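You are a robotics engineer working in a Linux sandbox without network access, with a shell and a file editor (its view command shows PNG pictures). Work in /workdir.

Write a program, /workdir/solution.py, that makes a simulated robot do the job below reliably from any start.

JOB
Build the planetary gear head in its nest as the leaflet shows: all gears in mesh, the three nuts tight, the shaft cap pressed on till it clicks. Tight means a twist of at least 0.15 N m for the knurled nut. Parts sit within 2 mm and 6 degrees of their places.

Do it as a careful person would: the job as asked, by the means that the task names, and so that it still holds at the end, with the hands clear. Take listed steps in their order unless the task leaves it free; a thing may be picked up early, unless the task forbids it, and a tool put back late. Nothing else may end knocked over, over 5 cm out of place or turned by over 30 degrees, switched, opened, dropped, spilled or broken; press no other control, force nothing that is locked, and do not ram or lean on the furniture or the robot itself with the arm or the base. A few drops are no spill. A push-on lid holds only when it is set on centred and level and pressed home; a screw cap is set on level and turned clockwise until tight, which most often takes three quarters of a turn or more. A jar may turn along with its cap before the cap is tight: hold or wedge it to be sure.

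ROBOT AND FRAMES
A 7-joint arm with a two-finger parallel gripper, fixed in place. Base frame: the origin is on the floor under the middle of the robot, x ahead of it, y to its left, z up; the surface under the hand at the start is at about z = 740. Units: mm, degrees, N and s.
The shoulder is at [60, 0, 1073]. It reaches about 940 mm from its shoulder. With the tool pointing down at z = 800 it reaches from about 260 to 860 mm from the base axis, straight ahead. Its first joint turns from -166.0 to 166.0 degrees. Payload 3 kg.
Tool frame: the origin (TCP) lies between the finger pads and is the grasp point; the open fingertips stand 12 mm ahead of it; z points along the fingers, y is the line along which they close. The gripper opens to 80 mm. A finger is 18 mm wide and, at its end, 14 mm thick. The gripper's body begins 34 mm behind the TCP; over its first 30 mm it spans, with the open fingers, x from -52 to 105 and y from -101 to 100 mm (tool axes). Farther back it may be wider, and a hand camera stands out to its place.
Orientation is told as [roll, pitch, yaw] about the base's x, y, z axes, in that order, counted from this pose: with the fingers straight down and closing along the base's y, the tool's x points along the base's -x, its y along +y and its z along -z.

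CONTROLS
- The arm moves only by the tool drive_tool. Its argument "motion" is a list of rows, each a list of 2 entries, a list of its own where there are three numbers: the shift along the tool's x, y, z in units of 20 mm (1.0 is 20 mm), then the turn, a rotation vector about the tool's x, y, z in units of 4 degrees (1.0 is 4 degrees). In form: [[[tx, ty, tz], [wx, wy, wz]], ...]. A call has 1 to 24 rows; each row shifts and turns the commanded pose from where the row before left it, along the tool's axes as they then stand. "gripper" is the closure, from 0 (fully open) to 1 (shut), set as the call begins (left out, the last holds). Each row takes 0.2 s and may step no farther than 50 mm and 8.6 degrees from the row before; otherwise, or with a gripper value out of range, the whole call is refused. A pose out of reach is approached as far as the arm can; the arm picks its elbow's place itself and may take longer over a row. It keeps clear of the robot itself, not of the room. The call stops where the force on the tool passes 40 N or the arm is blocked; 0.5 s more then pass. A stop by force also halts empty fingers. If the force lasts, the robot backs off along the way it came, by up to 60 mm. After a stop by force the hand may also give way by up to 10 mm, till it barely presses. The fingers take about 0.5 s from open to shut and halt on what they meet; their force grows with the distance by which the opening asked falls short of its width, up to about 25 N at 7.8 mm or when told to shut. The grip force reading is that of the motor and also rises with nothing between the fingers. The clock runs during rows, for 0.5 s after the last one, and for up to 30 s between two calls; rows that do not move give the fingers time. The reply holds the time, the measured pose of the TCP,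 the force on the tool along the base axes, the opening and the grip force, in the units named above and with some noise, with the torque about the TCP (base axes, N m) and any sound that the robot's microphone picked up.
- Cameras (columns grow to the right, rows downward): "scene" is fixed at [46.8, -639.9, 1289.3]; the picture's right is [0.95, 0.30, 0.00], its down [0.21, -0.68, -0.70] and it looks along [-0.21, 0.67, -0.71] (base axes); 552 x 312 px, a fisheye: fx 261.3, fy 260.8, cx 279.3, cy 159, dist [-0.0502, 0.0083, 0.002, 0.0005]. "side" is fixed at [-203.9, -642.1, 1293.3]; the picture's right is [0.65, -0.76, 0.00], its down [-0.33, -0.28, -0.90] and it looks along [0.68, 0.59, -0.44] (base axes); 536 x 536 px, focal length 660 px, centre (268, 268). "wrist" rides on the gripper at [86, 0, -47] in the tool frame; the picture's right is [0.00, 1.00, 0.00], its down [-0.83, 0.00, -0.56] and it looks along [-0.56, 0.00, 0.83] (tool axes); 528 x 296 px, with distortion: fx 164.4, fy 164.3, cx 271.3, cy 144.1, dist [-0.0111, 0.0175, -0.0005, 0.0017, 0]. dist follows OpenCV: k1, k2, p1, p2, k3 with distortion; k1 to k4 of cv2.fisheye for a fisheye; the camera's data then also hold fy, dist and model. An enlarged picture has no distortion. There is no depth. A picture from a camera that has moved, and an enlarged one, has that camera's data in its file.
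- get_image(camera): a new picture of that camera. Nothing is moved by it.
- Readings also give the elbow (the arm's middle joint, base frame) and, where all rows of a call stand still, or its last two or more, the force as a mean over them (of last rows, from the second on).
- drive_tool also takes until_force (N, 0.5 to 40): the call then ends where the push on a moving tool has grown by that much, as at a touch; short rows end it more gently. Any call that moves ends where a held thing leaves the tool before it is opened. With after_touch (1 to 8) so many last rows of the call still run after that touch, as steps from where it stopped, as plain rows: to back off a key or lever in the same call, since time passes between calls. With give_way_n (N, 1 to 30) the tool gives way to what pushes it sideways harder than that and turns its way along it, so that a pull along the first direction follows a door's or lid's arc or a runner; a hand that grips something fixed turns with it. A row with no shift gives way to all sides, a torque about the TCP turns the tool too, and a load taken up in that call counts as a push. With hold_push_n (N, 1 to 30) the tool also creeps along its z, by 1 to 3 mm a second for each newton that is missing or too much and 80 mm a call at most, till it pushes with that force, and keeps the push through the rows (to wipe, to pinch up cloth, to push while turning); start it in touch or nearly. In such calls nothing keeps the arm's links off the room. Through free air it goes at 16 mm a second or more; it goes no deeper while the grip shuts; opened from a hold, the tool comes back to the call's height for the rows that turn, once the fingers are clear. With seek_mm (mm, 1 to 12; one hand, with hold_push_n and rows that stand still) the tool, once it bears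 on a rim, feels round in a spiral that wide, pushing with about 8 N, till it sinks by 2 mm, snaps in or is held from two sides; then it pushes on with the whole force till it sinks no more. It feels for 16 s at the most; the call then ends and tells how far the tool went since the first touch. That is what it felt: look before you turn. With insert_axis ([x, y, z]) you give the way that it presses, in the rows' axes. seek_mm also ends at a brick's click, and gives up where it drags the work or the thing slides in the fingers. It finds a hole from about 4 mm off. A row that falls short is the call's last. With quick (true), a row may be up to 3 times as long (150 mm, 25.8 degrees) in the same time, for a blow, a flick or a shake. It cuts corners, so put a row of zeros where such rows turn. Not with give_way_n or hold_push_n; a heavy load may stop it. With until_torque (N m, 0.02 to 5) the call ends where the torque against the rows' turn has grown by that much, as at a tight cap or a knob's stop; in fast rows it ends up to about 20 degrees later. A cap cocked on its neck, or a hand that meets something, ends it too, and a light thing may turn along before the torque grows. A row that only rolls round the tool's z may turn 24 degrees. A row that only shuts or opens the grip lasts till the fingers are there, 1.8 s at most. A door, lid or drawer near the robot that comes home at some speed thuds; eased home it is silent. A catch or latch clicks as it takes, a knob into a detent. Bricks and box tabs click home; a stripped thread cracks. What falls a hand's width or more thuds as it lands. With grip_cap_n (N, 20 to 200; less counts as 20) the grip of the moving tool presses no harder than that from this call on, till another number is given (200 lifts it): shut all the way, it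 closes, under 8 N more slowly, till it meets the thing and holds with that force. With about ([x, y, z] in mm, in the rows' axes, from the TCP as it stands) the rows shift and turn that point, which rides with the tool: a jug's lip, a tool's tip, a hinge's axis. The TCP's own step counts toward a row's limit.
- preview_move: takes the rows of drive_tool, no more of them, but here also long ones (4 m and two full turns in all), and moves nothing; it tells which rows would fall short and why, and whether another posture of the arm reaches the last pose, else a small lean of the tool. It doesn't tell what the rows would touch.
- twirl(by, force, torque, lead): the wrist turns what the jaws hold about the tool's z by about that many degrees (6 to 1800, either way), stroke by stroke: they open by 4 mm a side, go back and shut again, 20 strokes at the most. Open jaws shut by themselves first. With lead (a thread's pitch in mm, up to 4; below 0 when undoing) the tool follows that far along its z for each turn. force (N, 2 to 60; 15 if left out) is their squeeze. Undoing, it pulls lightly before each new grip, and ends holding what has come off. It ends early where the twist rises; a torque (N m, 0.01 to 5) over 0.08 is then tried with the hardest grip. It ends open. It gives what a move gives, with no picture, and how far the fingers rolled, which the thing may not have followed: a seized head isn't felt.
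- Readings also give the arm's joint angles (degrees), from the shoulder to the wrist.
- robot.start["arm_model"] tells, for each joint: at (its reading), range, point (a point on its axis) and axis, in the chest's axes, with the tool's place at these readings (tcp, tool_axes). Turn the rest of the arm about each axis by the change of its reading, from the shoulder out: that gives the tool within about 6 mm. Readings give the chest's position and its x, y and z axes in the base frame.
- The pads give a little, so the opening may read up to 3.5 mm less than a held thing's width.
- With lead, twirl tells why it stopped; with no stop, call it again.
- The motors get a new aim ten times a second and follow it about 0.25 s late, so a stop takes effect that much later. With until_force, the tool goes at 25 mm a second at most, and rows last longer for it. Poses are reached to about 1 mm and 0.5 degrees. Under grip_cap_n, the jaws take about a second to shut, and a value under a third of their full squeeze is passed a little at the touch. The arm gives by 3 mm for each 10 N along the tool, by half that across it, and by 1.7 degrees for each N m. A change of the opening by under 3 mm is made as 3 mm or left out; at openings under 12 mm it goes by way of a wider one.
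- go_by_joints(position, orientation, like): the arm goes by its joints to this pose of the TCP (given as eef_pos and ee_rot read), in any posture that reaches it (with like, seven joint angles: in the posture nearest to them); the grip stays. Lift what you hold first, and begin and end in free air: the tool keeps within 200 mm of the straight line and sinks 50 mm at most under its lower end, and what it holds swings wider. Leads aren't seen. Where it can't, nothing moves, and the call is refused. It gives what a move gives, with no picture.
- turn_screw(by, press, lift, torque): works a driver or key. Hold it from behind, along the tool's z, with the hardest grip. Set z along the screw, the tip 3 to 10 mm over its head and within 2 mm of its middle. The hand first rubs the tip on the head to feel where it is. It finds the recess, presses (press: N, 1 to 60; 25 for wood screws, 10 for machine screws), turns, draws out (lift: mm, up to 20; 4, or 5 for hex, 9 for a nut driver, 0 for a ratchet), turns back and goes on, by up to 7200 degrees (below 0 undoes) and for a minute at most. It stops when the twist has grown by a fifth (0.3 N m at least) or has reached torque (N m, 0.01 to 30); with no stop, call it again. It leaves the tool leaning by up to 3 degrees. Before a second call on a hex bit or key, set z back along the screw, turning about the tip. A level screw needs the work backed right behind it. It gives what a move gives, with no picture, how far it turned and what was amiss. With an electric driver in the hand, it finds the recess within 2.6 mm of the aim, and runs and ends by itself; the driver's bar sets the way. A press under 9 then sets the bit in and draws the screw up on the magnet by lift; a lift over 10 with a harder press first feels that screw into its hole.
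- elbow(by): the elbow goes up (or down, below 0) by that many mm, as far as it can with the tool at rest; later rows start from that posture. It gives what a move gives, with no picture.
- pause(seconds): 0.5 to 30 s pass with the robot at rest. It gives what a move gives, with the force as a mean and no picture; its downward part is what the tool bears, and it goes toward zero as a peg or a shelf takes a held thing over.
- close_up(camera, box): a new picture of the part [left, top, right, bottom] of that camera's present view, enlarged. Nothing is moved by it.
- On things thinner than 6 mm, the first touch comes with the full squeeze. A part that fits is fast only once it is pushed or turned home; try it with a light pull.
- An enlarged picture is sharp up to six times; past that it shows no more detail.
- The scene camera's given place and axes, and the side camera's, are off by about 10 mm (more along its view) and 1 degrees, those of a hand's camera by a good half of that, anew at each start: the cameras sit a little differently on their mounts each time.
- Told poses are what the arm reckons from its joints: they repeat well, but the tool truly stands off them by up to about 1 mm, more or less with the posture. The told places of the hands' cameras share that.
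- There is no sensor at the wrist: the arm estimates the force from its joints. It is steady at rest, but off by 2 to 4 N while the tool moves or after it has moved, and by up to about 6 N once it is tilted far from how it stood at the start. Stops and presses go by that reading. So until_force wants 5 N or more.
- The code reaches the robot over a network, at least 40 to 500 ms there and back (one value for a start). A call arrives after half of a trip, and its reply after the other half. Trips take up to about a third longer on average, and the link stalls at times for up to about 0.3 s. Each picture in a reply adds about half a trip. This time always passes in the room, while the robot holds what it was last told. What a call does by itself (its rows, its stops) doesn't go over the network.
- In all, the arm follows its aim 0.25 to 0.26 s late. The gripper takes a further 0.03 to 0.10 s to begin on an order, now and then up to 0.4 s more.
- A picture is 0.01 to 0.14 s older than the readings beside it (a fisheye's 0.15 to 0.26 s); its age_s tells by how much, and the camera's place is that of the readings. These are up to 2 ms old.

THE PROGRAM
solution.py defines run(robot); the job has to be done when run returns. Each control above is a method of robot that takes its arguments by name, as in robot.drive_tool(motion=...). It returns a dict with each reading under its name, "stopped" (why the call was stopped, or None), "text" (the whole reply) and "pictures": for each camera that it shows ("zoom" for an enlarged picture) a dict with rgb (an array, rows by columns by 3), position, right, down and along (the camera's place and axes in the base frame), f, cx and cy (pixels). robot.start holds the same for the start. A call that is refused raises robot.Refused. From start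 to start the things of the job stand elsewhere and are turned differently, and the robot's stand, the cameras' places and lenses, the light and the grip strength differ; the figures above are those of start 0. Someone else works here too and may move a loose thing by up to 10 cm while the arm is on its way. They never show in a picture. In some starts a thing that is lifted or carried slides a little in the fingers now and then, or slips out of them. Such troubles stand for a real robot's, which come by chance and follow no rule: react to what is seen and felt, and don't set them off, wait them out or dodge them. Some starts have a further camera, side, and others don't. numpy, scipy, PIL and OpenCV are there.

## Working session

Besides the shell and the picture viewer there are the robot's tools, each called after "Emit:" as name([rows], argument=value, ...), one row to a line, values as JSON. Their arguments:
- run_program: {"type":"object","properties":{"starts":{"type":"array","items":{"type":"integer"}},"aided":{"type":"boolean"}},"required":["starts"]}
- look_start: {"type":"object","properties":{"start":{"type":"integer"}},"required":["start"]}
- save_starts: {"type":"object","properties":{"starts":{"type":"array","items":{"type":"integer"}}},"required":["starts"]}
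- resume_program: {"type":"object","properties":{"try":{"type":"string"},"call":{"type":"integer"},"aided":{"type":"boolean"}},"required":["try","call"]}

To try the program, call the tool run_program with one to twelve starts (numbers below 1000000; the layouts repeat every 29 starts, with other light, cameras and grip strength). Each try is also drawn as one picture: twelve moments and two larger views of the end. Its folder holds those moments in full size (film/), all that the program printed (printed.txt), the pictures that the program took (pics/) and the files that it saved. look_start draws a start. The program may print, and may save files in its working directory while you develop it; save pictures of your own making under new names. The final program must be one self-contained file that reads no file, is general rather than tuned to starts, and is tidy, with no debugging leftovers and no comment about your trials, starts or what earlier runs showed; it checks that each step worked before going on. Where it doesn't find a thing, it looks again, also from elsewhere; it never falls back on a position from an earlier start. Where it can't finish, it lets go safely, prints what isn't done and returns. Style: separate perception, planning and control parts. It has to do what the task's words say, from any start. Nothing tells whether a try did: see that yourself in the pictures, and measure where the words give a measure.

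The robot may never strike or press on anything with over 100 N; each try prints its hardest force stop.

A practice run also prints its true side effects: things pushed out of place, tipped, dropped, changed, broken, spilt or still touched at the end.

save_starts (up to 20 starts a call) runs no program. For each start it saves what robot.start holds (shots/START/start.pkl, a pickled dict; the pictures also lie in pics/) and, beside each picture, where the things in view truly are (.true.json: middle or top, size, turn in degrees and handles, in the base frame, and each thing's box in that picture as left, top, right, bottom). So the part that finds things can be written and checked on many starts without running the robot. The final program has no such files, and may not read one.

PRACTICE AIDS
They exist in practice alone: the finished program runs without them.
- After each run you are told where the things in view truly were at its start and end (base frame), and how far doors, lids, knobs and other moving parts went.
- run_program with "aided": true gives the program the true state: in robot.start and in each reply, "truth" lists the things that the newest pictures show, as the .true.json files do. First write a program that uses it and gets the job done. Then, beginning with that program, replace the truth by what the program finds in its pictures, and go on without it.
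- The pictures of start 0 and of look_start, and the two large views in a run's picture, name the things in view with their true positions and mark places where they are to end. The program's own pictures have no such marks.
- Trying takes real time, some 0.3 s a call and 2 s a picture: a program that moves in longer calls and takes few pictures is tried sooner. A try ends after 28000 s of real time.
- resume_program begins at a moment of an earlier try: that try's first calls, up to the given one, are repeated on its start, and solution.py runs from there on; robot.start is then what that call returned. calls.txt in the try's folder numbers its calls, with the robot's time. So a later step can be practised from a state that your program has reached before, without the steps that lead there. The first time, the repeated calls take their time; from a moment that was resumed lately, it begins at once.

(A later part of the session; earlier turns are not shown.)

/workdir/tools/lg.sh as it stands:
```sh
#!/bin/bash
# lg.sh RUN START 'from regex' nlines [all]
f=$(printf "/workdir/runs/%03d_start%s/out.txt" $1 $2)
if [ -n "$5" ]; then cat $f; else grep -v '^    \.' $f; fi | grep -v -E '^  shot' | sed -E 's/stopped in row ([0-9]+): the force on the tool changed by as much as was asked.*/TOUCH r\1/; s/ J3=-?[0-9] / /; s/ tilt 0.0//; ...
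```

```bash
cd /workdir; cat src/50_arm.py
```

```text
# ======================================================================================
# Control: the arm and its hand
# ======================================================================================

ROW_SHIFT, ROW_TURN, ROWS_PER_CALL = 20.0, 4.0, 24
FULL_OPENING = 80.0
WIDTH_GIVE = 3.5
GIVE_PER_NEWTON = 0.3


class Arm:
    """Drives the hand. `tool` is its measured pose, `goal` the pose that it was last told."""

    def __init__(self, robot, bench):
        self.robot, self.bench = robot, bench
        self.load = None
        self.clicked = False
        self.read(robot.start)
        self.goal = self.tool

    def read(self, reply):
        axes = Rotation.from_euler("xyz", reply["ee_rot"], degrees=True).as_matrix() @ TOOL_DOWN
        self.tool = pose(reply["eef_pos"], axes)
        self.opening = reply["grip_width"]
        self.force = np.array(reply.get("mean force", reply["force"]))
        self.joints = np.array(reply["joint angles"])
        self.stopped = reply["stopped"]
        self.text = reply["text"]
        self.clicked |= any(row.startswith("heard") and ("snap" in row or "click" in row)
                            for row in self.text.splitlines())
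        if self.load and not self.grips(self.load.shape):
            name, self.load, self.goal = self.load.shape.name, None, self.tool
            raise Dropped(f"the {name} slipped out of the fingers")

    def grips(self, shape):
        """Whether the opening is that of the fingers shut on this shape."""
        return -WIDTH_GIVE - 1.5 < self.opening - HOLDS[shape].width < 3 and "left the tool" not in self.text

    def rows_for(self, poses):
        rows = []
        for target in poses:
            step = inverse(self.goal) @ target
            rows.append(np.round([step[:3, 3] / ROW_SHIFT, rotation_vector(step[:3, :3]) / ROW_TURN], 7).tolist())
            self.goal = target
        return rows

    def drive(self, poses, **options):
        """Goes through the poses, a row for each. Tells whether it got to the end."""
        for first in range(0, len(poses), ROWS_PER_CALL):
            self.read(self.robot.drive_tool(motion=self.rows_for(poses[first:first + ROWS_PER_CALL]), **options))
            miss = inverse(self.goal) @ self.tool
            astray = np.linalg.norm(miss[:3, 3]) > 12 or tilt_of(miss) > 3 or abs(yaw_of(miss)) > 3
            if self.stopped or astray:
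                self.goal = self.tool
                return False
        return True

    def follow(self, poses):
        """Goes through free air and comes to rest. Tells whether it got there."""
        end = poses[-1]
        for _ in range(2):
            if not self.drive(poses + [end]):
                return False
            miss = inverse(end) @ self.tool
            if np.linalg.norm(miss[:3, 3]) < 2.0 and np.linalg.norm(rotation_vector(miss[:3, :3])) < 0.7:
                break
            self.goal = self.tool
            poses = line(self.goal, end, 5.0)
        return True

    def rise(self, height, step=6.0):
        self.drive(line(self.goal, raised(self.goal, height), step))

    def lift_elbow(self):
        """The elbow drifts sideways in long sweeps, which costs reach; this brings it back up."""
        if abs(self.joints[2]) > 25:
            self.read(self.robot.elbow(by=200))
            self.goal = self.tool

    def unfold(self, tool):
        """Goes to a pose that points straight down, in the usual posture."""
        azimuth = azimuth_of(tool[:3, 3])
        self.read(self.robot.go_by_joints(position=tool[:3, 3].tolist(), orientation=[0, 0, heading_of(tool)],
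                                          like=[azimuth, -30, 0, 145, 0, 65, azimuth - heading_of(tool)]))
        self.goal = self.tool

    def travel(self, target):
        """Goes up, across everything on the bench, and down to the target."""
        points = hand_points(round(self.opening))
        if self.load:
            points = np.concatenate([points, *np.concatenate(self.load.at(np.eye(4)).circles())])
        for _ in range(2):
            across, down = plan_way(self.goal, target, points, self.bench)
            arrived = self.drive(across)
            if arrived or "out of reach" in self.text:
                self.lift_elbow()
            if arrived and self.follow(down):
                return
        raise Trouble(f"the arm did not get where it should ({self.stopped})")

    def settle(self, target, tip=(0, 0, 0), tolerance=0.3):
        """Brings a point of the tool onto its place. The joints stick, so that tiny corrections do
        nothing: the hand goes a little away and comes back, until it has landed well."""
        self.follow(line(self.goal, target, 4.0))
        for attempt in range(7):
            error = transform(self.tool, tip) - transform(target, tip)
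            if np.hypot(*error[:2]) < tolerance + 0.03 * attempt and abs(error[2]) < 1.0:
                return
            if attempt:
                self.goal = shifted(self.goal, 0.5 * (self.tool[:3, 3] - self.goal[:3, 3]))
            away = shifted(target, [2.5, 2.5, 3.0])
            self.drive(line(self.goal, away, 10) + [away] + line(away, target, 1.7) + [target])

    def feel(self, depth, force=6.0, step=1.5):
        """Sinks slowly by that much at the most. Tells whether it met something on the way."""
        start = self.goal
        if self.drive(line(start, raised(start, -depth), step), until_force=force):
            return False
        self.goal = raised(start, self.tool[2, 3] - start[2, 3])
        return True

    def press(self, force, poses):
        """Pushes along the fingers while it goes through the poses; the hand has to be in touch already."""
        rows, end = self.rows_for(poses), self.goal
        self.read(self.robot.drive_tool(motion=rows, hold_push_n=force))
        depth = (self.tool[:3, 3] - end[:3, 3]) @ end[:3, 2] + GIVE_PER_NEWTON * max(self.force[2], 0)
        self.goal = self.tool if self.stopped else shifted(end, depth * end[:3, 2])

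    def work_in(self, radius, wiggle, force):
        """Pushes the load down while it goes round in small circles and turns to and fro."""
        pivot, poses = pose(self.load.at(self.goal).position), []
        for share in np.linspace(0, 1, ROWS_PER_CALL - 2):
            aside = radius * min(1.0, 5 * share, 5 * (1 - share)) * direction(720 * share)
            poses.append(pivot @ upright(aside, wiggle * np.sin(2 * np.pi * share)) @ inverse(pivot) @ self.goal)
        self.press(force, poses + poses[-1:] * 2)

    def twirl(self, **options):
        self.load = None
        self.read(self.robot.twirl(**options))
        self.goal = self.tool

    def open_to(self, opening):
        self.load = None
        if abs(opening - self.opening) > 1:
            self.drive([self.goal], gripper=float(np.clip(1 - opening / FULL_OPENING, 0, 1)))

    def shut(self):
        self.drive([self.goal], gripper=1.0)
```

```bash
cd /workdir; tools/lg.sh 31 21 'STEP bearing/0 call 626' 40; cat src/45_grasp.py
```

```text
==== STEP bearing/0 call 626 real 1582
  plan (grip(75.0, 2.0) lean 0 gap 10, True) heading 75
   #627 drive n1 gripp=0.475 t1125 [585.8 0.6 899.3] [0.1 0.0 0.2] F[1 0 -1] w41.8 g0 J7=-1 Tz=0.24 
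> look_closely bearing [542.16 223.10 740.50] yaw 0.0 75.00
  identify look_closely [542.46 223.38] -> bearing [541.89 223.09 740.50] yaw 0.0
  plan (grip(75.0, 2.0) lean 0 gap 10, True) heading 75
> pick bearing [541.89 223.09 740.50] yaw 0.0 view grip(75.0, 2.0) lean 0 gap 10
  measure [541.81 223.11 740.59] yaw -0.0 moved [-0.09  0.02  0.09] score 0.82
   #635 drive n3 until=8 t1137 [543.0 224.9 755.3] [0.0 0.0 75.0] F[2 -1 -1] w41.8 g0 J3=10 J7=-39 Tz=0.14 
     tips -31.2 
   #636 drive n1 gripp=1 t1138 [543.0 224.8 755.3] [-0.1 0.0 75.0] F[3 -1 -1] w31.1 g24 J3=10 J7=-39 Tz=0.14 
  shut [ 1.84  0.25 14.71] change [-0.09  0.24 -0.  ] [ 0. -0.  0.] score 0.85 
  held bearing [ 1.81  0.27 14.63] change [-0.04  0.02 -0.08] [-0.  0.  0.] score 0.82 
   #647 drive n14 until=7 t1156 [562.6 1.7 877.1] [-0.1 0.3 45.0] F[1 -1 0] w31.1 g24 J7=-43 Tz=0.13 TOUCH r8
     tips 90.6 load [0.83 0.07 87.98] yaw -30.1 tilt 0.3
   #648 drive n12 hold_=8 t1159 [563.0 1.5 875.8] [-0.2 0.2 45.0] F[1 -1 7] w31.1 g24 J7=-43 Tz=0.23 
     tips 89.3 load [1.26 -0.13 86.68] yaw -30.1 tilt 0.2
   #649 drive n12 hold_=11 t1162 [562.5 1.4 875.1] [-0.3 0.1 45.0] F[2 0 10] w31.1 g24 J7=-43 Tz=0.19 
     tips 88.6 load [0.80 -0.23 85.97] yaw -30.1 tilt 0.2
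   #650 drive n12 hold_=14 t1165 [562.7 1.5 873.8] [-0.3 0.1 45.0] F[2 -1 13] w31.1 g24 J7=-43 Tz=0.21 
     tips 87.3 load [1.00 -0.13 84.67] yaw -30.1 tilt 0.2
   #651 drive n12 hold_=17 t1168 [563.0 1.6 865.2] [-0.3 0.1 45.0] F[1 -1 14] w31.1 g24 J7=-43 Tz=-0.04 
     tips 78.7 load [1.30 -0.03 76.07] yaw -30.1 tilt 0.2
   #652 drive n12 hold_=17 t1171 [563.1 1.7 862.6] [-0.3 0.1 45.0] F[1 -1 16] w31.1 g24 J7=-43 Tz=0.06 
     tips 76.1 load [1.40 0.07 73.47] yaw -30.1 tilt 0.2
  held bearing [ 1.85  0.4  13.95] change [ 0.04  0.13 -0.68] [ 0.21 -0.81 -0.  ] score 0.73 
   #654 drive n1 gripp=0.5 t1173 [562.8 1.7 863.1] [-0.3 0.1 45.0] F[3 -1 0] w40.1 g0 J7=-43 Tz=-0.06 
> press_home bearing/0 [560.27 0.47 843.50] yaw -29.9 (15, 28)
   #659 drive n1 gripp=0.812 t1179 [559.5 0.5 893.5] [0.1 0.0 45.0] F[3 -1 -2] w15.1 g0 J7=-44 Tz=0.13 
   #663 drive n21 until=6 t1188 [560.5 0.1 871.7] [0.1 0.0 45.0] F[2 0 1] w15.1 g0 J7=-44 Tz=-0.06 TOUCH r18
     tips 85.2 
   #664 drive n12 hold_=15 t1191 [560.6 0.2 871.2] [-0.2 -0.3 45.0] F[-1 0 14] w15.3 g0 J7=-44 Tz=-0.14 
     tips 84.7 
   #665 drive n12 hold_=28 t1194 [560.7 0.3 871.2] [-0.4 -0.4 45.0] F[-7 1 27] w15.3 g0 J7=-44 Tz=-0.18 
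     tips 84.7 
   #666 drive n5 hold_=3 t1196 [560.4 0.1 871.3] [-0.1 -0.2 45.1] F[1 0 6] w15.3 g0 J7=-44 Tz=-0.09 
     tips 84.8 
  pressed False
   #670 drive n1 gripp=0 t1201 [578.1 17.8 900.2] [0.0 0.0 45.1] F[1 -2 -1] w79.7 g0 J7=-42 Tz=0.19 
  seated bearing [0.67 -0.12 6.11] yaw -0.0 tilt 0.7 score 0.91


# ======================================================================================
# Planning: grasps, seats and places to set a part down
# ======================================================================================

@dataclass(eq=False)
class Hold:
    """How the fingers take a shape. Heights count from its foot."""
    width: float
    tips: float           # the height of the fingertips
    pinch: float          # the height of the middle of the band that they pinch
    places: list          # the hand's heading, and its offset from the shape's axis along that heading
    gap: float = 10.0     # the fingers open by so much more to take it
    slack: float = 8.0    # and by so much more to let it go
    floor: float = 0.0    # the fingers must stay above this
    aside: float = 0.0    # how far from its axis they pinch it
    along: tuple = (0,)   # when it lies, they may pinch it so much farther along its axis
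    spread: float = 0.0   # their opening when they press on it
    top: float = None     # where they press on it, if not on its highest point


def every(step, first=0, offsets=(0.0,)):
    return list(product(range(first, 360, step), offsets))


PLANET_HOLD = Hold(24, 5, 8.5, every(12, first=6), slack=3)
HOLDS = {
    OUTPUT_FLANGE: Hold(6, 50, 58, every(120, 0, [STUD_CIRCLE]) + every(120, 60, [-STUD_CIRCLE]),
                        gap=18, slack=14, aside=STUD_CIRCLE, spread=24, top=17.6),
    INPUT_FLANGE: Hold(40, 9.5, 13, every(15), floor=8, spread=24),
    TALL_RING: Hold(76, 20, 25, every(60), gap=4, slack=4, spread=62),
    SHORT_RING: Hold(76, 6, 12, every(60), gap=4, slack=4, spread=62),
    OUTPUT_CARRIER: Hold(55, 41, 49.8, every(12, offsets=(-2, 2)), top=52.3),
    STAGE_CARRIER: Hold(55, 8, 15, every(12), top=17.6),
    STEEL_PLANET: PLANET_HOLD,
    NYLON_PLANET: PLANET_HOLD,
    BEARING: Hold(32, 3.5, 6.5, every(15, offsets=(-2, 2)), spread=15),
    PINION: Hold(11.6, 23, 28, every(15), gap=12, along=(0, 11)),
    NUT: Hold(20, 8, 11.5, every(15)),
    CAP: Hold(17, 3, 7.5, every(15)),
}
LEANS = (0, 8, 14, 18, 22, 26, 30, 38, -10, -18, -26, -34, -42, -47, -52, -57, -62)
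BODY_CLEARANCE, NARROW_GAP = 6.0, 4.0


@dataclass(eq=False)
class Grip:
    """A way to take a thing: `place` as in its hold, the lean of the fingers, and how much wider they open."""
    place: tuple
    lean: float
    gap: float

    def tool_for(self, thing):
        hold, (heading, offset), frame = HOLDS[thing.shape], self.place, thing.frame
        if lies_tilted(frame):
            heading += bearing_of(frame[:3, 2])
            roll = wrap(bearing_of(frame[2, :2]), 120) if thing.shape.radius > STUD_CIRCLE else 0.0
            pinch = transform(frame, hold.aside * direction(bearing_of(frame[2, :2]) - roll) + (hold.pinch + offset) * UP)
            tool = pose(pinch, rotation(-roll * frame[:3, 2]) @ tool_pose(pinch, heading, self.lean)[:3, :3])
        else:
            heading += yaw_of(frame)
            tool = tool_pose(transform(frame, hold.pinch * UP) + offset * direction(heading), heading, self.lean)
        tool = shifted(tool, (hold.pinch - hold.tips - FINGERTIP) * tool[:3, 2])
        floor = thing.floor + 1.5 + hold.floor * (tilt_of(frame) < 10)
        lacking = max(0.0, floor - transform(tool, finger_points(hold.width))[:, 2].min())
        return shifted(tool, lacking * UP + min(lacking, 4.0) * tool[:3, 2] * [1, 1, 0])


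@dataclass(eq=False)
class Load:
    """A part in the hand; `grasp` is its pose in the tool frame."""
    shape: Shape
    grasp: np.ndarray

    def at(self, tool):
        return Thing(self.shape, tool @ self.grasp)

    def tool_for(self, frame):
        return frame @ inverse(self.grasp)


def load_of(thing, tool):
    return Load(thing.shape, inverse(tool) @ thing.frame)


def body_height(tool):
    return transform(tool, BODY_POINTS)[:, 2].min()


def posture_cost(tool, bench, obstacles, opening):
    """How awkward a pose is for the arm and how near it brings the hand to things; None if it will not do."""
    if not reachable(tool) or body_height(tool) < bench.table + BODY_CLEARANCE:
        return None
    gap = obstacles.gap(swept_points(tool, hand_points(opening)))
    if gap < 2.5:
        return None
    return max(0.0, 10 - gap) + wrist_turn(tool) / 45 + max(0.0, stretch_of(tool) - WRIST_EASY) / 2


def rank_grips(thing, leans, bench):
    """The grips with these leans that the hand can get to, as (cost, grip), cheapest first."""
    hold, obstacles = HOLDS[thing.shape], bench.obstacles(without=thing)
    itself, ranked = Obstacles([thing]), []
    places = every(180, offsets=hold.along) if lies_tilted(thing.frame) else hold.places
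    for place, lean in product(places, leans):
        tool = Grip(place, lean, hold.gap).tool_for(thing)
        if itself.gap(transform(tool, BODY_POINTS)) < 4:
            continue
        for gap in (hold.gap, NARROW_GAP):
            cost = posture_cost(tool, bench, obstacles, hold.width + gap)
            if cost is not None:
                sight = np.linspace(thing.middle, transform(raised(tool, 15), CAMERA_ON_TOOL), 16)[3:]
                cost += abs(lean) / 6 + (hold.gap - gap) + np.clip(8 - obstacles.gap(sight), 0, 8)
                ranked.append((cost, Grip(place, lean, gap)))
                break
    return sorted(ranked, key=lambda option: option[0])


def release_height(tool, opening, obstacles, margin=1.2):
    """How far above that pose the hand has to stop so as not to touch anything."""
    return max(0.0, -obstacles.headroom(swept_points(tool, hand_points(opening)), margin))


def best_seat(load, seats, obstacles):
    """Of the poses in which the part may sit, the one that the hand gets to best, as (cost, pose); or None."""
    hold, options = HOLDS[load.shape], []
    for seat in seats:
        tool = load.tool_for(seat)
        if reachable(tool) and wrist_turn(tool) < ROLL_SPAN - 20:
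            heights = [release_height(tool, hold.width + hold.slack, obstacles, margin) for margin in (1.2, 3.0)]
            options.append((heights[0] + 0.3 * heights[1] + wrist_turn(tool) / 60, seat))
    return min(options, key=lambda option: option[0], default=None)


def plan_straight_grip(thing, seats, bench):
    """The grip from straight above that suits both the thing's place and its seat; or None."""
    if tilt_of(thing.frame) > 10:
        return None
    obstacles, options, known = bench.obstacles(without=thing), [], {}
    for cost, grip in rank_grips(thing, [0], bench)[:30]:
        kind = grip.place if thing.shape.period else grip.place[1]
        if kind not in known:
            known[kind] = best_seat(load_of(thing, grip.tool_for(thing)), seats, obstacles)
        if known[kind]:
            options.append((cost + known[kind][0], grip))
    return min(options, key=lambda option: option[0], default=(0, None))[1]


def set_down_pose(load, tilt, heading, spot):
    """The tool pose at that heading that stands the load on the spot, tilted along the heading."""
    axis = TOOL_DOWN @ load.grasp[:3, 2]
    turned = np.degrees(np.arctan2(axis[0], axis[2]))
    tool = tool_pose(spot, heading, turned - np.copysign(tilt, turned))
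    wanted = rotation(np.copysign(tilt, turned) * direction(heading + 90)) @ UP
    tool = pose(spot, rotation(np.degrees(np.cross(load.at(tool).frame[:3, 2], wanted))) @ tool[:3, :3])
    thing = load.at(tool)
    return shifted(tool, spot - [*thing.middle[:2], thing.floor])


def best_release(load):
    """The tilt at which the load is best let go on a table, so that it falls as nearly upright as can be.
    Gives (cost, tilt), or None."""
    shape, options = load.shape, []
    for tilt in range(0, 130, 4):
        rests = {shape.falls_to(tilt + error) for error in (-6, 6)}
        tool = set_down_pose(load, tilt, 0.0, np.zeros(3))
        fingers = transform(tool, finger_points(HOLDS[shape].width))
        if len(rests) == 1 and body_height(tool) > BODY_CLEARANCE and fingers[:, 2].min() > -3:
            options.append((min(rests) + abs(tilt - min(rests)) / 2 + lean_of(tool) / 12, tilt))
    return min(options, default=None)


def plan_moving_grip(thing, bench):
    """A grip with which the thing can be set down elsewhere, more upright if it lies. Gives (cost, grip), or None."""
    options, releases, tilt = [], {}, tilt_of(thing.frame)
    for cost, grip in rank_grips(thing, LEANS, bench):
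        kind = (grip.place if lies_tilted(thing.frame) else None, grip.lean)
        if kind not in releases:
            releases[kind] = best_release(load_of(thing, grip.tool_for(thing)))
        if releases[kind]:
            no_better = thing.shape.falls_to(releases[kind][1]) > max(1, tilt - 15)
            options.append((cost + releases[kind][0] + 100 * no_better, grip))
    return min(options, key=lambda option: option[0], default=None)


def free_spots(shape, near, bench):
    """Places on the mat, in easy reach and with room round them, the best first."""
    spots = plan_grid(bench.nest, np.arange(-150, 200, 20.0), np.arange(-500, 501, 20.0)).reshape(-1, 3)
    spots = spots[np.abs(np.linalg.norm((spots - SHOULDER)[:, :2], axis=1) - 510) < 130]
    room = [np.linalg.norm((spots - thing.middle)[:, :2], axis=1) - thing.shape.radius - thing.shape.height / 3
            for thing in bench.fixed + bench.loose]
    room += [[block.gap(spot[None]) - 50 for spot in spots] for block in bench.blocks]
    merit = np.minimum(np.min(room, axis=0) - shape.radius, 60) - np.linalg.norm(spots - near, axis=1) / 20
    return spots[np.argsort(-merit)]


def plan_set_down(load, start, bench):
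    """The tool pose that stands the load on a free place of the mat."""
    hold, obstacles = HOLDS[load.shape], bench.obstacles()
    _, tilt = best_release(load) or (0, 0)
    for spot in free_spots(load.shape, start[:3, 3], bench)[:200:4]:
        options = []
        for heading in azimuth_of(spot) + np.arange(-105, 196, 15):
            tool = set_down_pose(load, tilt, heading, spot)
            cost = posture_cost(tool, bench, obstacles, hold.width + hold.gap)
            if cost is not None:
                options.append((cost + abs(split_pose(tool)[0] - split_pose(start)[0]) / 90, tool))
        if options and min(cost for cost, _ in options) < 8:
            return min(options, key=lambda option: option[0])[1]
    raise Trouble("there is no free place to set the part down")


def plan_press(point, opening, heading, obstacles):
    """The pose in which the fingertips lie on that point with the hand clear of all else."""
    options = []
    for turn, offset in product(range(0, 360, 10), (0.0, -2.0, 2.0)):
        tool = tool_pose(point + FINGERTIP * UP + offset * direction(heading + turn), heading + turn)
        if reachable(tool) and wrist_turn(tool) < ROLL_SPAN - 20:
            heights = [release_height(raised(tool, 1.5), opening, obstacles, margin) for margin in (1.2, 3.0)]
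            options.append((3 * heights[0] + 0.3 * heights[1] + abs(wrap(turn)) / 120 + abs(offset) / 4, tool))
    return min(options, key=lambda option: option[0])[1]


def overhangs_nest(thing, bench):
    """Whether a loose thing reaches into the room that the gear head needs."""
    points = np.concatenate(thing.circles()).reshape(-1, 3) - bench.base[:3, 3]
    return bool(np.any((np.hypot(points[:, 0], points[:, 1]) < NEST_RADIUS + 6) & (points[:, 2] > -1)))


# ======================================================================================
# Planning: the steps of the leaflet
# ======================================================================================

@dataclass(eq=False)
class Step:
    """One part to build in. Heights count from the foot of the output flange, or from the part's seat."""
    shape: Shape
    height: float        # of its seat
    entry: float         # it first meets the gear head so far above its seat
    rest: float = 0.0    # it stops so far above its seat until it is pressed or turned home
    wiggle: float = 3.0  # it may be turned by so much either way to find its way in
    place: int = 0       # which of three pins or studs it goes on


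STEPS = [
    Step(OUTPUT_FLANGE, 0.0, 6.0, wiggle=1.5),
    Step(BEARING, 11.0, 7.0, rest=5.5, wiggle=0),
    Step(OUTPUT_CARRIER, -25.0, 46.0, wiggle=0),
    Step(TALL_RING, 8.0, 64.5, wiggle=1.5),
    *(Step(STEEL_PLANET, 27.3, 11.7, wiggle=8, place=pin) for pin in range(3)),
    Step(STAGE_CARRIER, 27.3, 12.0, wiggle=14),
    Step(SHORT_RING, 39.0, 33.5, wiggle=1.5),
    *(Step(NYLON_PLANET, 44.9, 13.1, wiggle=8, place=pin) for pin in range(3)),
    Step(PINION, 44.8, 12.1, wiggle=16),
    Step(INPUT_FLANGE, 58.0, 34.0, wiggle=1.5),
    *(Step(NUT, 66.0, 6.5, rest=5.0, wiggle=0, place=stud) for stud in range(3)),
    Step(BEARING, 69.0, 23.0, rest=5.5, wiggle=0),
    Step(CAP, 80.9, 11.4, rest=11.4, wiggle=0),
]


def seats_of(step, base, pins):
    """All poses in which the step's part is rightly seated; `pins` is the pose of the top carrier's pins."""
    shape, place = step.shape, np.zeros(3)
    if shape in (STEEL_PLANET, NYLON_PLANET):
        pins = inverse(base) @ pins
        angle = wrap(yaw_of(pins), 120) + 120 * step.place
        place = (pins[:3, 3] + PIN_CIRCLE * direction(angle)) * [1, 1, 0]
        yaws = angle * (1 - RING_TEETH / PLANET_TEETH) + np.arange(0, 360, shape.period)
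    elif shape in (OUTPUT_CARRIER, STAGE_CARRIER):
        yaws = [stud + turn for stud in (0, 120, 240) for turn in (0, -4, 4, -8, 8)]
    else:
        place = STUD_CIRCLE * direction(120 * step.place) if shape is NUT else place
        yaws = range(0, 360, shape.period or 5)
    return [base @ upright(place + step.height * UP, yaw) for yaw in yaws]
```

```bash
cd /workdir; cat src/00_head.py src/10_shapes.py src/15_bench.py
```

```text
"""Builds the planetary gear head in its nest, in the order of the leaflet.

The file has five parts: geometry, the shapes of the parts, perception, planning and control;
the job at its end ties them together. Units are mm, degrees and N. Poses are 4 x 4 matrices.
"""
from contextlib import suppress
from dataclasses import dataclass, field, replace
from functools import cache, cached_property
from itertools import product

import cv2
import numpy as np
from scipy import ndimage
from scipy.optimize import least_squares
from scipy.spatial.transform import Rotation


class Trouble(Exception):
    """A step did not work out; the text says what is amiss."""


class Dropped(Trouble):
    """The part has slipped out of the fingers."""


# ======================================================================================
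# Geometry
# ======================================================================================

TOOL_DOWN = np.diag([-1.0, 1.0, -1.0])
UP = np.array([0.0, 0.0, 1.0])


def rotation(vector):
    """The matrix of a rotation vector in degrees."""
    return cv2.Rodrigues(np.radians(np.asarray(vector, float)))[0]


def rotation_vector(matrix):
    return Rotation.from_matrix(matrix).as_rotvec(degrees=True)


def pose(position=(0, 0, 0), axes=np.eye(3)):
    result = np.eye(4)
    result[:3, :3], result[:3, 3] = axes, position
    return result


def upright(position, yaw=0.0):
    return pose(position, rotation([0, 0, yaw]))


def tool_pose(position, heading, lean=0.0):
    """The tool with its camera looking along `heading`, the fingers leaning that way by `lean`."""
    return pose(position, rotation([0, 0, heading]) @ rotation([0, -lean, 0]) @ TOOL_DOWN)


def inverse(frame):
    return pose(-frame[:3, :3].T @ frame[:3, 3], frame[:3, :3].T)


def transform(frame, points):
    return np.asarray(points, float) @ frame[:3, :3].T + frame[:3, 3]


def shifted(frame, shift):
    return pose(frame[:3, 3] + shift, frame[:3, :3])


def raised(frame, height):
    return shifted(frame, height * UP)


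def bearing_of(vector):
    return float(np.degrees(np.arctan2(vector[1], vector[0])))


def direction(angle):
    """The level unit vectors at these angles from the x axis."""
    angle = np.radians(angle)
    return np.stack([np.cos(angle), np.sin(angle), np.zeros_like(angle)], -1)


def yaw_of(frame):
    return bearing_of(frame[:3, 0])


def heading_of(tool):
    return bearing_of(tool[:3, 1]) - 90


def tilt_of(frame):
    """The angle between a frame's z axis and the upward vertical."""
    return float(np.degrees(np.arccos(np.clip(frame[2, 2], -1, 1))))


def wrap(angle, period=360.0):
    return (angle + period / 2) % period - period / 2


def level_distance(a, b):
    return float(np.hypot(a[0] - b[0], a[1] - b[1]))


def unit(vectors):
    return vectors / np.maximum(np.linalg.norm(vectors, axis=-1, keepdims=True), 1e-9)


# ======================================================================================
# The shapes of the parts (each in its own frame: z along its axis, zero at its foot)
# ======================================================================================

STUD_CIRCLE, STUD_TOP = 44.5, 72.5
PIN_CIRCLE = 20.25
NEST_TOP, NEST_RADIUS = 34.0, 56.0
PLATE_TOP, PLATE_HALF = 6.0, 67.0
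PLANET_TEETH, SUN_TEETH, RING_TEETH = 15, 12, 42
PALE = ("matt", "shiny")


@dataclass(eq=False)
class Shape:
    name: str
    colours: tuple
    rims: list                                  # circular edges: x, y, z, radius
    solids: list                                # tubes: x, y, bottom, top, bore radius, radius
    shafts: list = field(default_factory=list)  # cylinders seen in outline: x, y, bottom, top, radius
    period: int = 0                             # it looks the same after this turn; 0 if round
    rests: tuple = (0,)                         # the tilts at which it comes to rest on a table
    reversible: bool = False                    # either of its faces may be the upper one

    @property
    def keyed(self):
        """Whether its outline tells how it is turned."""
        return self.period >= 120

    @property
    def radius(self):
        return max(np.hypot(s[0], s[1]) + s[5] for s in self.solids)

    @property
    def height(self):
        return max(s[3] for s in self.solids)

    def lowest(self, axes):
        """The height of the lowest point over the shape's origin, when it is turned so."""
        return min(axes[2] @ (x, y, z) - radius * np.hypot(*axes[2, :2])
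                   for x, y, bottom, top, _, radius in self.solids for z in (bottom, top))

    @cached_property
    def weight_heights(self):
        """For each whole degree of tilt, how high its centre of mass is when it touches a table."""
        volumes = [(radius ** 2 - bore ** 2) * (top - bottom) for _, _, bottom, top, bore, radius in self.solids]
        centre = np.average([(solid[2] + solid[3]) / 2 for solid in self.solids], weights=volumes)
        return [centre * np.cos(np.radians(tilt)) - self.lowest(tilted(tilt)) for tilt in range(181)]

    def falls_to(self, tilt):
        """The rest that it finds when it is let go on a table at that tilt."""
        tilt, heights = int(np.clip(round(tilt), 0, 180)), self.weight_heights
        while (lower := min((tilt, max(tilt - 1, 0), min(tilt + 1, 180)), key=heights.__getitem__)) != tilt:
            tilt = lower
        return min(self.rests, key=lambda rest: abs(rest - tilt))


def tilted(tilt):
    """The axes of a shape that is tilted towards x; lying, it has one of its three lugs or pins on top."""
    return rotation([0, tilt, 0]) @ rotation([0, 0, 180 if 0 < tilt < 180 else 0])


def both_faces(height, *rims):
    """Rims of the upper face, given by depth and radius, and their like on the lower face."""
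    return [(z, radius) for depth, radius in rims for z in (height - depth, depth)]


def centred(*rows):
    return [(0.0, 0.0, *row) for row in rows]


def around(circle, *rows, count=3, phase=0.0):
    """The rows repeated at even steps round a circle."""
    places = circle * direction(phase + np.arange(count) * 360 / count)
    return [(x, y, *row) for x, y, _ in places for row in rows]


def nest_shape():
    pins = [dict(phase=side * 13.8) for side in (-1, 1)]
    return Shape(
        "nest", ("blue",),
        rims=(around(83.44, (6.9, 4.0), count=4, phase=45) + centred((33.0, 56.0), (32.6, 6.3))
              + [rim for pin in pins for rim in around(45.77, (39.4, 3.0), **pin)]),
        solids=(centred((PLATE_TOP, NEST_TOP, 6.3, NEST_RADIUS), (0, PLATE_TOP, 0, PLATE_HALF))
                + around(60, (0, PLATE_TOP, 0, 26), count=4, phase=45)
                + around(81, (0, PLATE_TOP, 0, 12), count=4, phase=45)
                + [solid for pin in pins for solid in around(45.77, (34, 39.4, 0, 3), **pin)]),
        period=360)


def flange_shape(name, colours, studs):
    lug_rims = [(7.7, 7.5)] + ([(STUD_TOP, 1.5)] if studs else [(8.0, 4.3), (7.0, 3.1)])
    return Shape(
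        name, colours,
        rims=(centred((7.7, 38), (0.5, 38), (18, 19.5), (18, 17.2), (17, 16.2), (11, 16.2))
              + around(STUD_CIRCLE, *lug_rims)),
        solids=(centred((0, 8, 7.5, 38), (8, 17.6, 16.2, 20))
                + around(STUD_CIRCLE, (0, 8, 0 if studs else 3.1, 7.5))
                + (around(STUD_CIRCLE, (8, STUD_TOP, 0, 3)) if studs else [])),
        shafts=around(STUD_CIRCLE, (12, 68, 2.9)) if studs else [],
        period=120, rests=(0, 101) if studs else (0, 180))


def ring_shape(name, colours, height):
    return Shape(
        name, colours,
        rims=(centred(*both_faces(height, (0.3, 38), (0, 33.4)))
              + around(STUD_CIRCLE, *both_faces(height, (0.3, 7.5), (0, 4.3), (1, 3.1)))),
        solids=(centred((0, height, 33.4, 38), (2, height - 2, 31, 34))
                + around(STUD_CIRCLE, (0, height, 3.1, 7.5))),
        shafts=centred((1, height - 1, 38)) + around(STUD_CIRCLE, (1, height - 1, 7.5)),
        period=120, rests=(0, 90), reversible=True)


def carrier_shape(name, colours, plate, foot_radius, shaft, rests):
    return Shape(
        name, colours,
        rims=(centred((plate, 27.4), (plate - 0.6, 28), (plate - 5.2, 28))
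              + around(PIN_CIRCLE, (plate + 11.6, 1.8), (plate + 10.4, 3), (plate, 3))),
        solids=(centred((plate - 5.5, plate - 0.6, 0, 28), (plate - 0.6, plate, 0, 27.4), (0, plate - 5, 0, foot_radius))
                + around(PIN_CIRCLE, (plate, plate + 10.4, 0, 3), (plate, plate + 11.6, 0, 1.8))),
        shafts=around(PIN_CIRCLE, (plate + 1, plate + 10, 3)) + (centred((1, plate - 6, 6)) if shaft else []),
        period=120, rests=rests)


def planet_shape(name, colours):
    return Shape(
        name, colours,
        rims=centred(*both_faces(12, (0, 9.35), (0, 3.9), (0.8, 3.05))),
        solids=centred((0.8, 11.2, 3.05, 9.35), (0, 12, 3.9, 9.35), (2, 10, 9, 11.5)),
        period=360 // PLANET_TEETH, rests=(0, 90), reversible=True)


NEST = nest_shape()
OUTPUT_FLANGE = flange_shape("output flange", PALE, studs=True)
INPUT_FLANGE = flange_shape("input flange", ("blue",), studs=False)
TALL_RING = ring_shape("tall ring gear", ("black",), 31.0)
SHORT_RING = ring_shape("short ring gear", PALE, 19.0)
OUTPUT_CARRIER = carrier_shape("output carrier", PALE, 52.3, 6.0, shaft=True, rests=(0, 65, 180))
STAGE_CARRIER = carrier_shape("stage carrier", ("golden",), 17.6, 10.5, shaft=False, rests=(0, 36))
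STEEL_PLANET = planet_shape("steel planet gear", ("shiny",))
NYLON_PLANET = planet_shape("nylon planet gear", ("matt",))
BEARING = Shape("bearing", ("partly blue",),
                rims=centred(*both_faces(9.8, (0.1, 13.05), (0.1, 8.25), (0.6, 16), (0.6, 6))),
                solids=centred((0.6, 9.2, 6, 16), (0, 9.8, 7, 15)),
                shafts=centred((1, 9, 16)),
                rests=(0, 90), reversible=True)
PINION = Shape("input pinion", ("black", *PALE),
               rims=centred((47.2, 4.55), (46, 5.8), (12, 5.8)),
               solids=centred((0, 11, 0, 10.5), (11, 46, 0, 5.8), (46, 47.2, 0, 4.55)),
               shafts=centred((13, 45, 5.8)),
               rests=(0, 97))
NUT = Shape("knurled nut", ("golden",),
            rims=centred((16, 9.25), (15.8, 3.1), (6.2, 9.6), (0.2, 6.5), (0.2, 3.1)),
            solids=centred((0, 6, 3, 6.5), (6, 15, 3, 10), (15, 16, 3.1, 9.25)),
            shafts=centred((7.5, 14.5, 9.9), (0.5, 5.5, 6.5)),
            rests=(0, 60, 90, 180))
CAP = Shape("shaft cap", ("golden",),
            rims=centred((13.7, 7.26), (12.45, 8.54), (0, 8.54), (0, 6.3)),
            solids=centred((0, 11, 6, 8.54), (11, 12.45, 0, 8.54), (12.45, 13.7, 0, 7.26)),
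            shafts=centred((1, 11.5, 8.54)),
            rests=(0, 90, 180))
HOLDER = Shape("holder", PALE,
               rims=centred((52.2, 14.5), (52.2, 7.4), (51.1, 6.3)) + around(25, (6.2, 4), count=2),
               solids=(centred((0, 52.2, 6.3, 14.5)) + around(13, (0, 6, 0, 18.5), count=2)
                       + around(27.3, (0, 6, 0, 7.5), count=2, phase=26) + around(27.3, (0, 6, 0, 7.5), count=2, phase=-26)),
               shafts=centred((8, 51, 14.5)),
               period=180)
PINS = Shape("carrier's pins", PALE,
             rims=around(PIN_CIRCLE, (11.6, 1.8), (10.4, 3), (0, 3)),
             solids=around(PIN_CIRCLE, (0, 10.4, 0, 3), (10.4, 11.6, 0, 1.8)),
             shafts=around(PIN_CIRCLE, (1, 10, 3)),
             period=120)


@dataclass(eq=False)
class Thing:
    shape: Shape
    frame: np.ndarray

    @property
    def position(self):
        return self.frame[:3, 3]

    @property
    def middle(self):
        return transform(self.frame, self.shape.height / 2 * UP)

    @property
    def floor(self):
        """The height of its lowest point."""
        return self.position[2] + self.shape.lowest(self.frame[:3, :3])

    @property
    def top(self):
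        """The height of its highest point."""
        return self.position[2] - self.shape.lowest(-self.frame[:3, :3])

    def reversed(self):
        return Thing(self.shape, self.frame @ pose(self.shape.height * UP, rotation([180, 0, 0])))

    def hull(self, margin=0.0):
        """Points round its foot and its top."""
        ring = (self.shape.radius + margin) * direction(np.arange(0, 360, 30))
        return transform(self.frame, np.concatenate([ring, ring + self.shape.height * UP]))

    def circles(self):
        """For each of its solids, points round the solid's two ends."""
        ring = direction(np.arange(0, 360, 15))
        return [transform(self.frame, [[x, y, z] + radius * ring for z in (bottom, top)])
                for x, y, bottom, top, _, radius in self.shape.solids]


# ======================================================================================
# The bench: what is known to stand where
# ======================================================================================

FAR = 30.0
LEAFLET_LEAN, LEAFLET_HEIGHT, LEAFLET_DEPTH = 25.0, 285.0, 230.0
WALL_BEHIND_NEST, WALL_HEIGHT = 520.0, 520.0
TABLE_FRONT, TABLE_HALF_WIDTH = 205.0, 640.0


class Block:
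    """A convex solid that stands on the table, given by its faces: outward normal and offset."""

    def __init__(self, frame, faces):
        faces = np.array(faces, float)
        self.normals = faces[:, :3] @ frame[:3, :3].T
        self.offsets = faces[:, 3] + self.normals @ frame[:3, 3]

    def gap(self, points):
        return float((points @ self.normals.T - self.offsets).max(1).min())

    def headroom(self, points, margin):
        outside = points @ self.normals.T - self.offsets - margin
        roofs = self.normals[:, 2] > 0.1
        over = outside[np.all(outside[:, ~roofs] < 0, 1)]
        return float((over[:, roofs] / self.normals[roofs, 2]).max(1).min(initial=FAR))

    def hides(self, points, eye, margin):
        rates = (points - eye) @ self.normals.T
        shares = (self.offsets + margin - self.normals @ eye) / np.where(np.abs(rates) < 1e-6, 1e-6, rates)
        enters, leaves = np.where(rates < 0, shares, 0).max(-1), np.where(rates >= 0, shares, 1).min(-1)
        return enters < np.minimum(leaves, 1)


def leaflet_block(foot, half_width):
    """The leaflet on its stand; `foot` is the middle of its front edge, with x pointing back."""
    lean = np.radians(LEAFLET_LEAN)
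    return Block(foot, [(-np.cos(lean), 0, np.sin(lean), 0), (0, 0, 1, LEAFLET_HEIGHT), (1, 0, 0, LEAFLET_DEPTH),
                        (0, 1, 0, half_width), (0, -1, 0, half_width)])


def wall_block(nest):
    return Block(nest, [(-1, 0, 0, -WALL_BEHIND_NEST), (0, 0, 1, WALL_HEIGHT)])


def columns_of(things):
    """The things as upright tubes that stand on the table: x, y, top, bore radius, radius."""
    columns = []
    for thing in things:
        slope = np.sin(np.radians(tilt_of(thing.frame)))
        for x, y, bottom, top, bore, radius in thing.shape.solids:
            if slope < 0.1:
                ends = transform(thing.frame, [[x, y, bottom], [x, y, top]])
                columns.append((*ends[1, :2], ends[:, 2].max() + slope * radius, bore if bore > 10 else -FAR, radius))
                continue
            rim = max(radius - 6, 0) * direction(np.arange(0, 360, 15 if radius > 6 else 360))
            for z in np.linspace(top, bottom, 2 + int((top - bottom) / 6)):
                columns += [(*point[:2], point[2] + slope * min(radius, 6), -FAR, min(radius, 6))
                            for point in transform(thing.frame, np.concatenate([rim, rim / 2]) + [x, y, z])]
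    return np.array(columns).reshape(-1, 5)


class Obstacles:
    """Measures how far points are from things and blocks. Nothing can be passed from below."""

    def __init__(self, things, blocks=()):
        self.columns, self.blocks = columns_of(things), blocks

    def offsets(self, points):
        """For the points and the columns near each other: the gaps sideways and upwards."""
        points = points[points[:, 2] < self.columns[:, 2].max(initial=0) + FAR]
        low, high = points[:, :2].min(0, initial=1e4) - FAR, points[:, :2].max(0, initial=-1e4) + FAR
        middles, radii = self.columns[:, :2], self.columns[:, 4:]
        x, y, top, bore, radius = self.columns[np.all((middles + radii > low) & (middles - radii < high), 1)].T
        out = np.hypot(points[:, :1] - x, points[:, 1:2] - y)
        return np.maximum(out - radius, bore - out), points[:, 2:] - top

    def gap(self, points):
        aside, above = self.offsets(points)
        gaps = np.where((aside > 0) & (above > 0), np.hypot(aside, above), np.maximum(aside, above))
        return min([float(gaps.min(initial=FAR))] + [block.gap(points) - 8 for block in self.blocks])

    def headroom(self, points, margin):
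        """How far the points can sink till they meet something that is within the margin sideways."""
        aside, above = self.offsets(points)
        return min([float(above[aside < margin].min(initial=FAR))]
                   + [block.headroom(points, margin + 8) for block in self.blocks])


@dataclass
class Bench:
    table: float = 740.0
    nest: np.ndarray = None
    blocks: list = field(default_factory=list)
    fixed: list = field(default_factory=list)    # the nest, the holder and the parts built in
    loose: list = field(default_factory=list)    # the parts seen lying about
    wanted: list = field(default_factory=list)   # the shapes of all parts not yet built in

    @property
    def base(self):
        """The frame of the gear head, at the foot of its output flange."""
        return raised(self.nest, NEST_TOP)

    @property
    def loose_top(self):
        """No loose part reaches above this, wherever it has been moved."""
        return self.table + max([shape.height for shape in self.wanted] + [20.0]) + 6

    def spans(self, points):
        """Whether the points lie over the table."""
        local = transform(inverse(self.nest), points)
        return (local[..., 0] > -TABLE_FRONT) & (np.abs(local[..., 1]) < TABLE_HALF_WIDTH)

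    def neighbours(self, thing):
        """The other things that are near enough to hide a part of it."""
        return [other for other in self.fixed + self.loose
                if other is not thing and level_distance(other.middle, thing.middle) < 90 + other.shape.radius]

    def obstacles(self, without=None):
        return Obstacles([thing for thing in self.fixed + self.loose if thing is not without], self.blocks)
```

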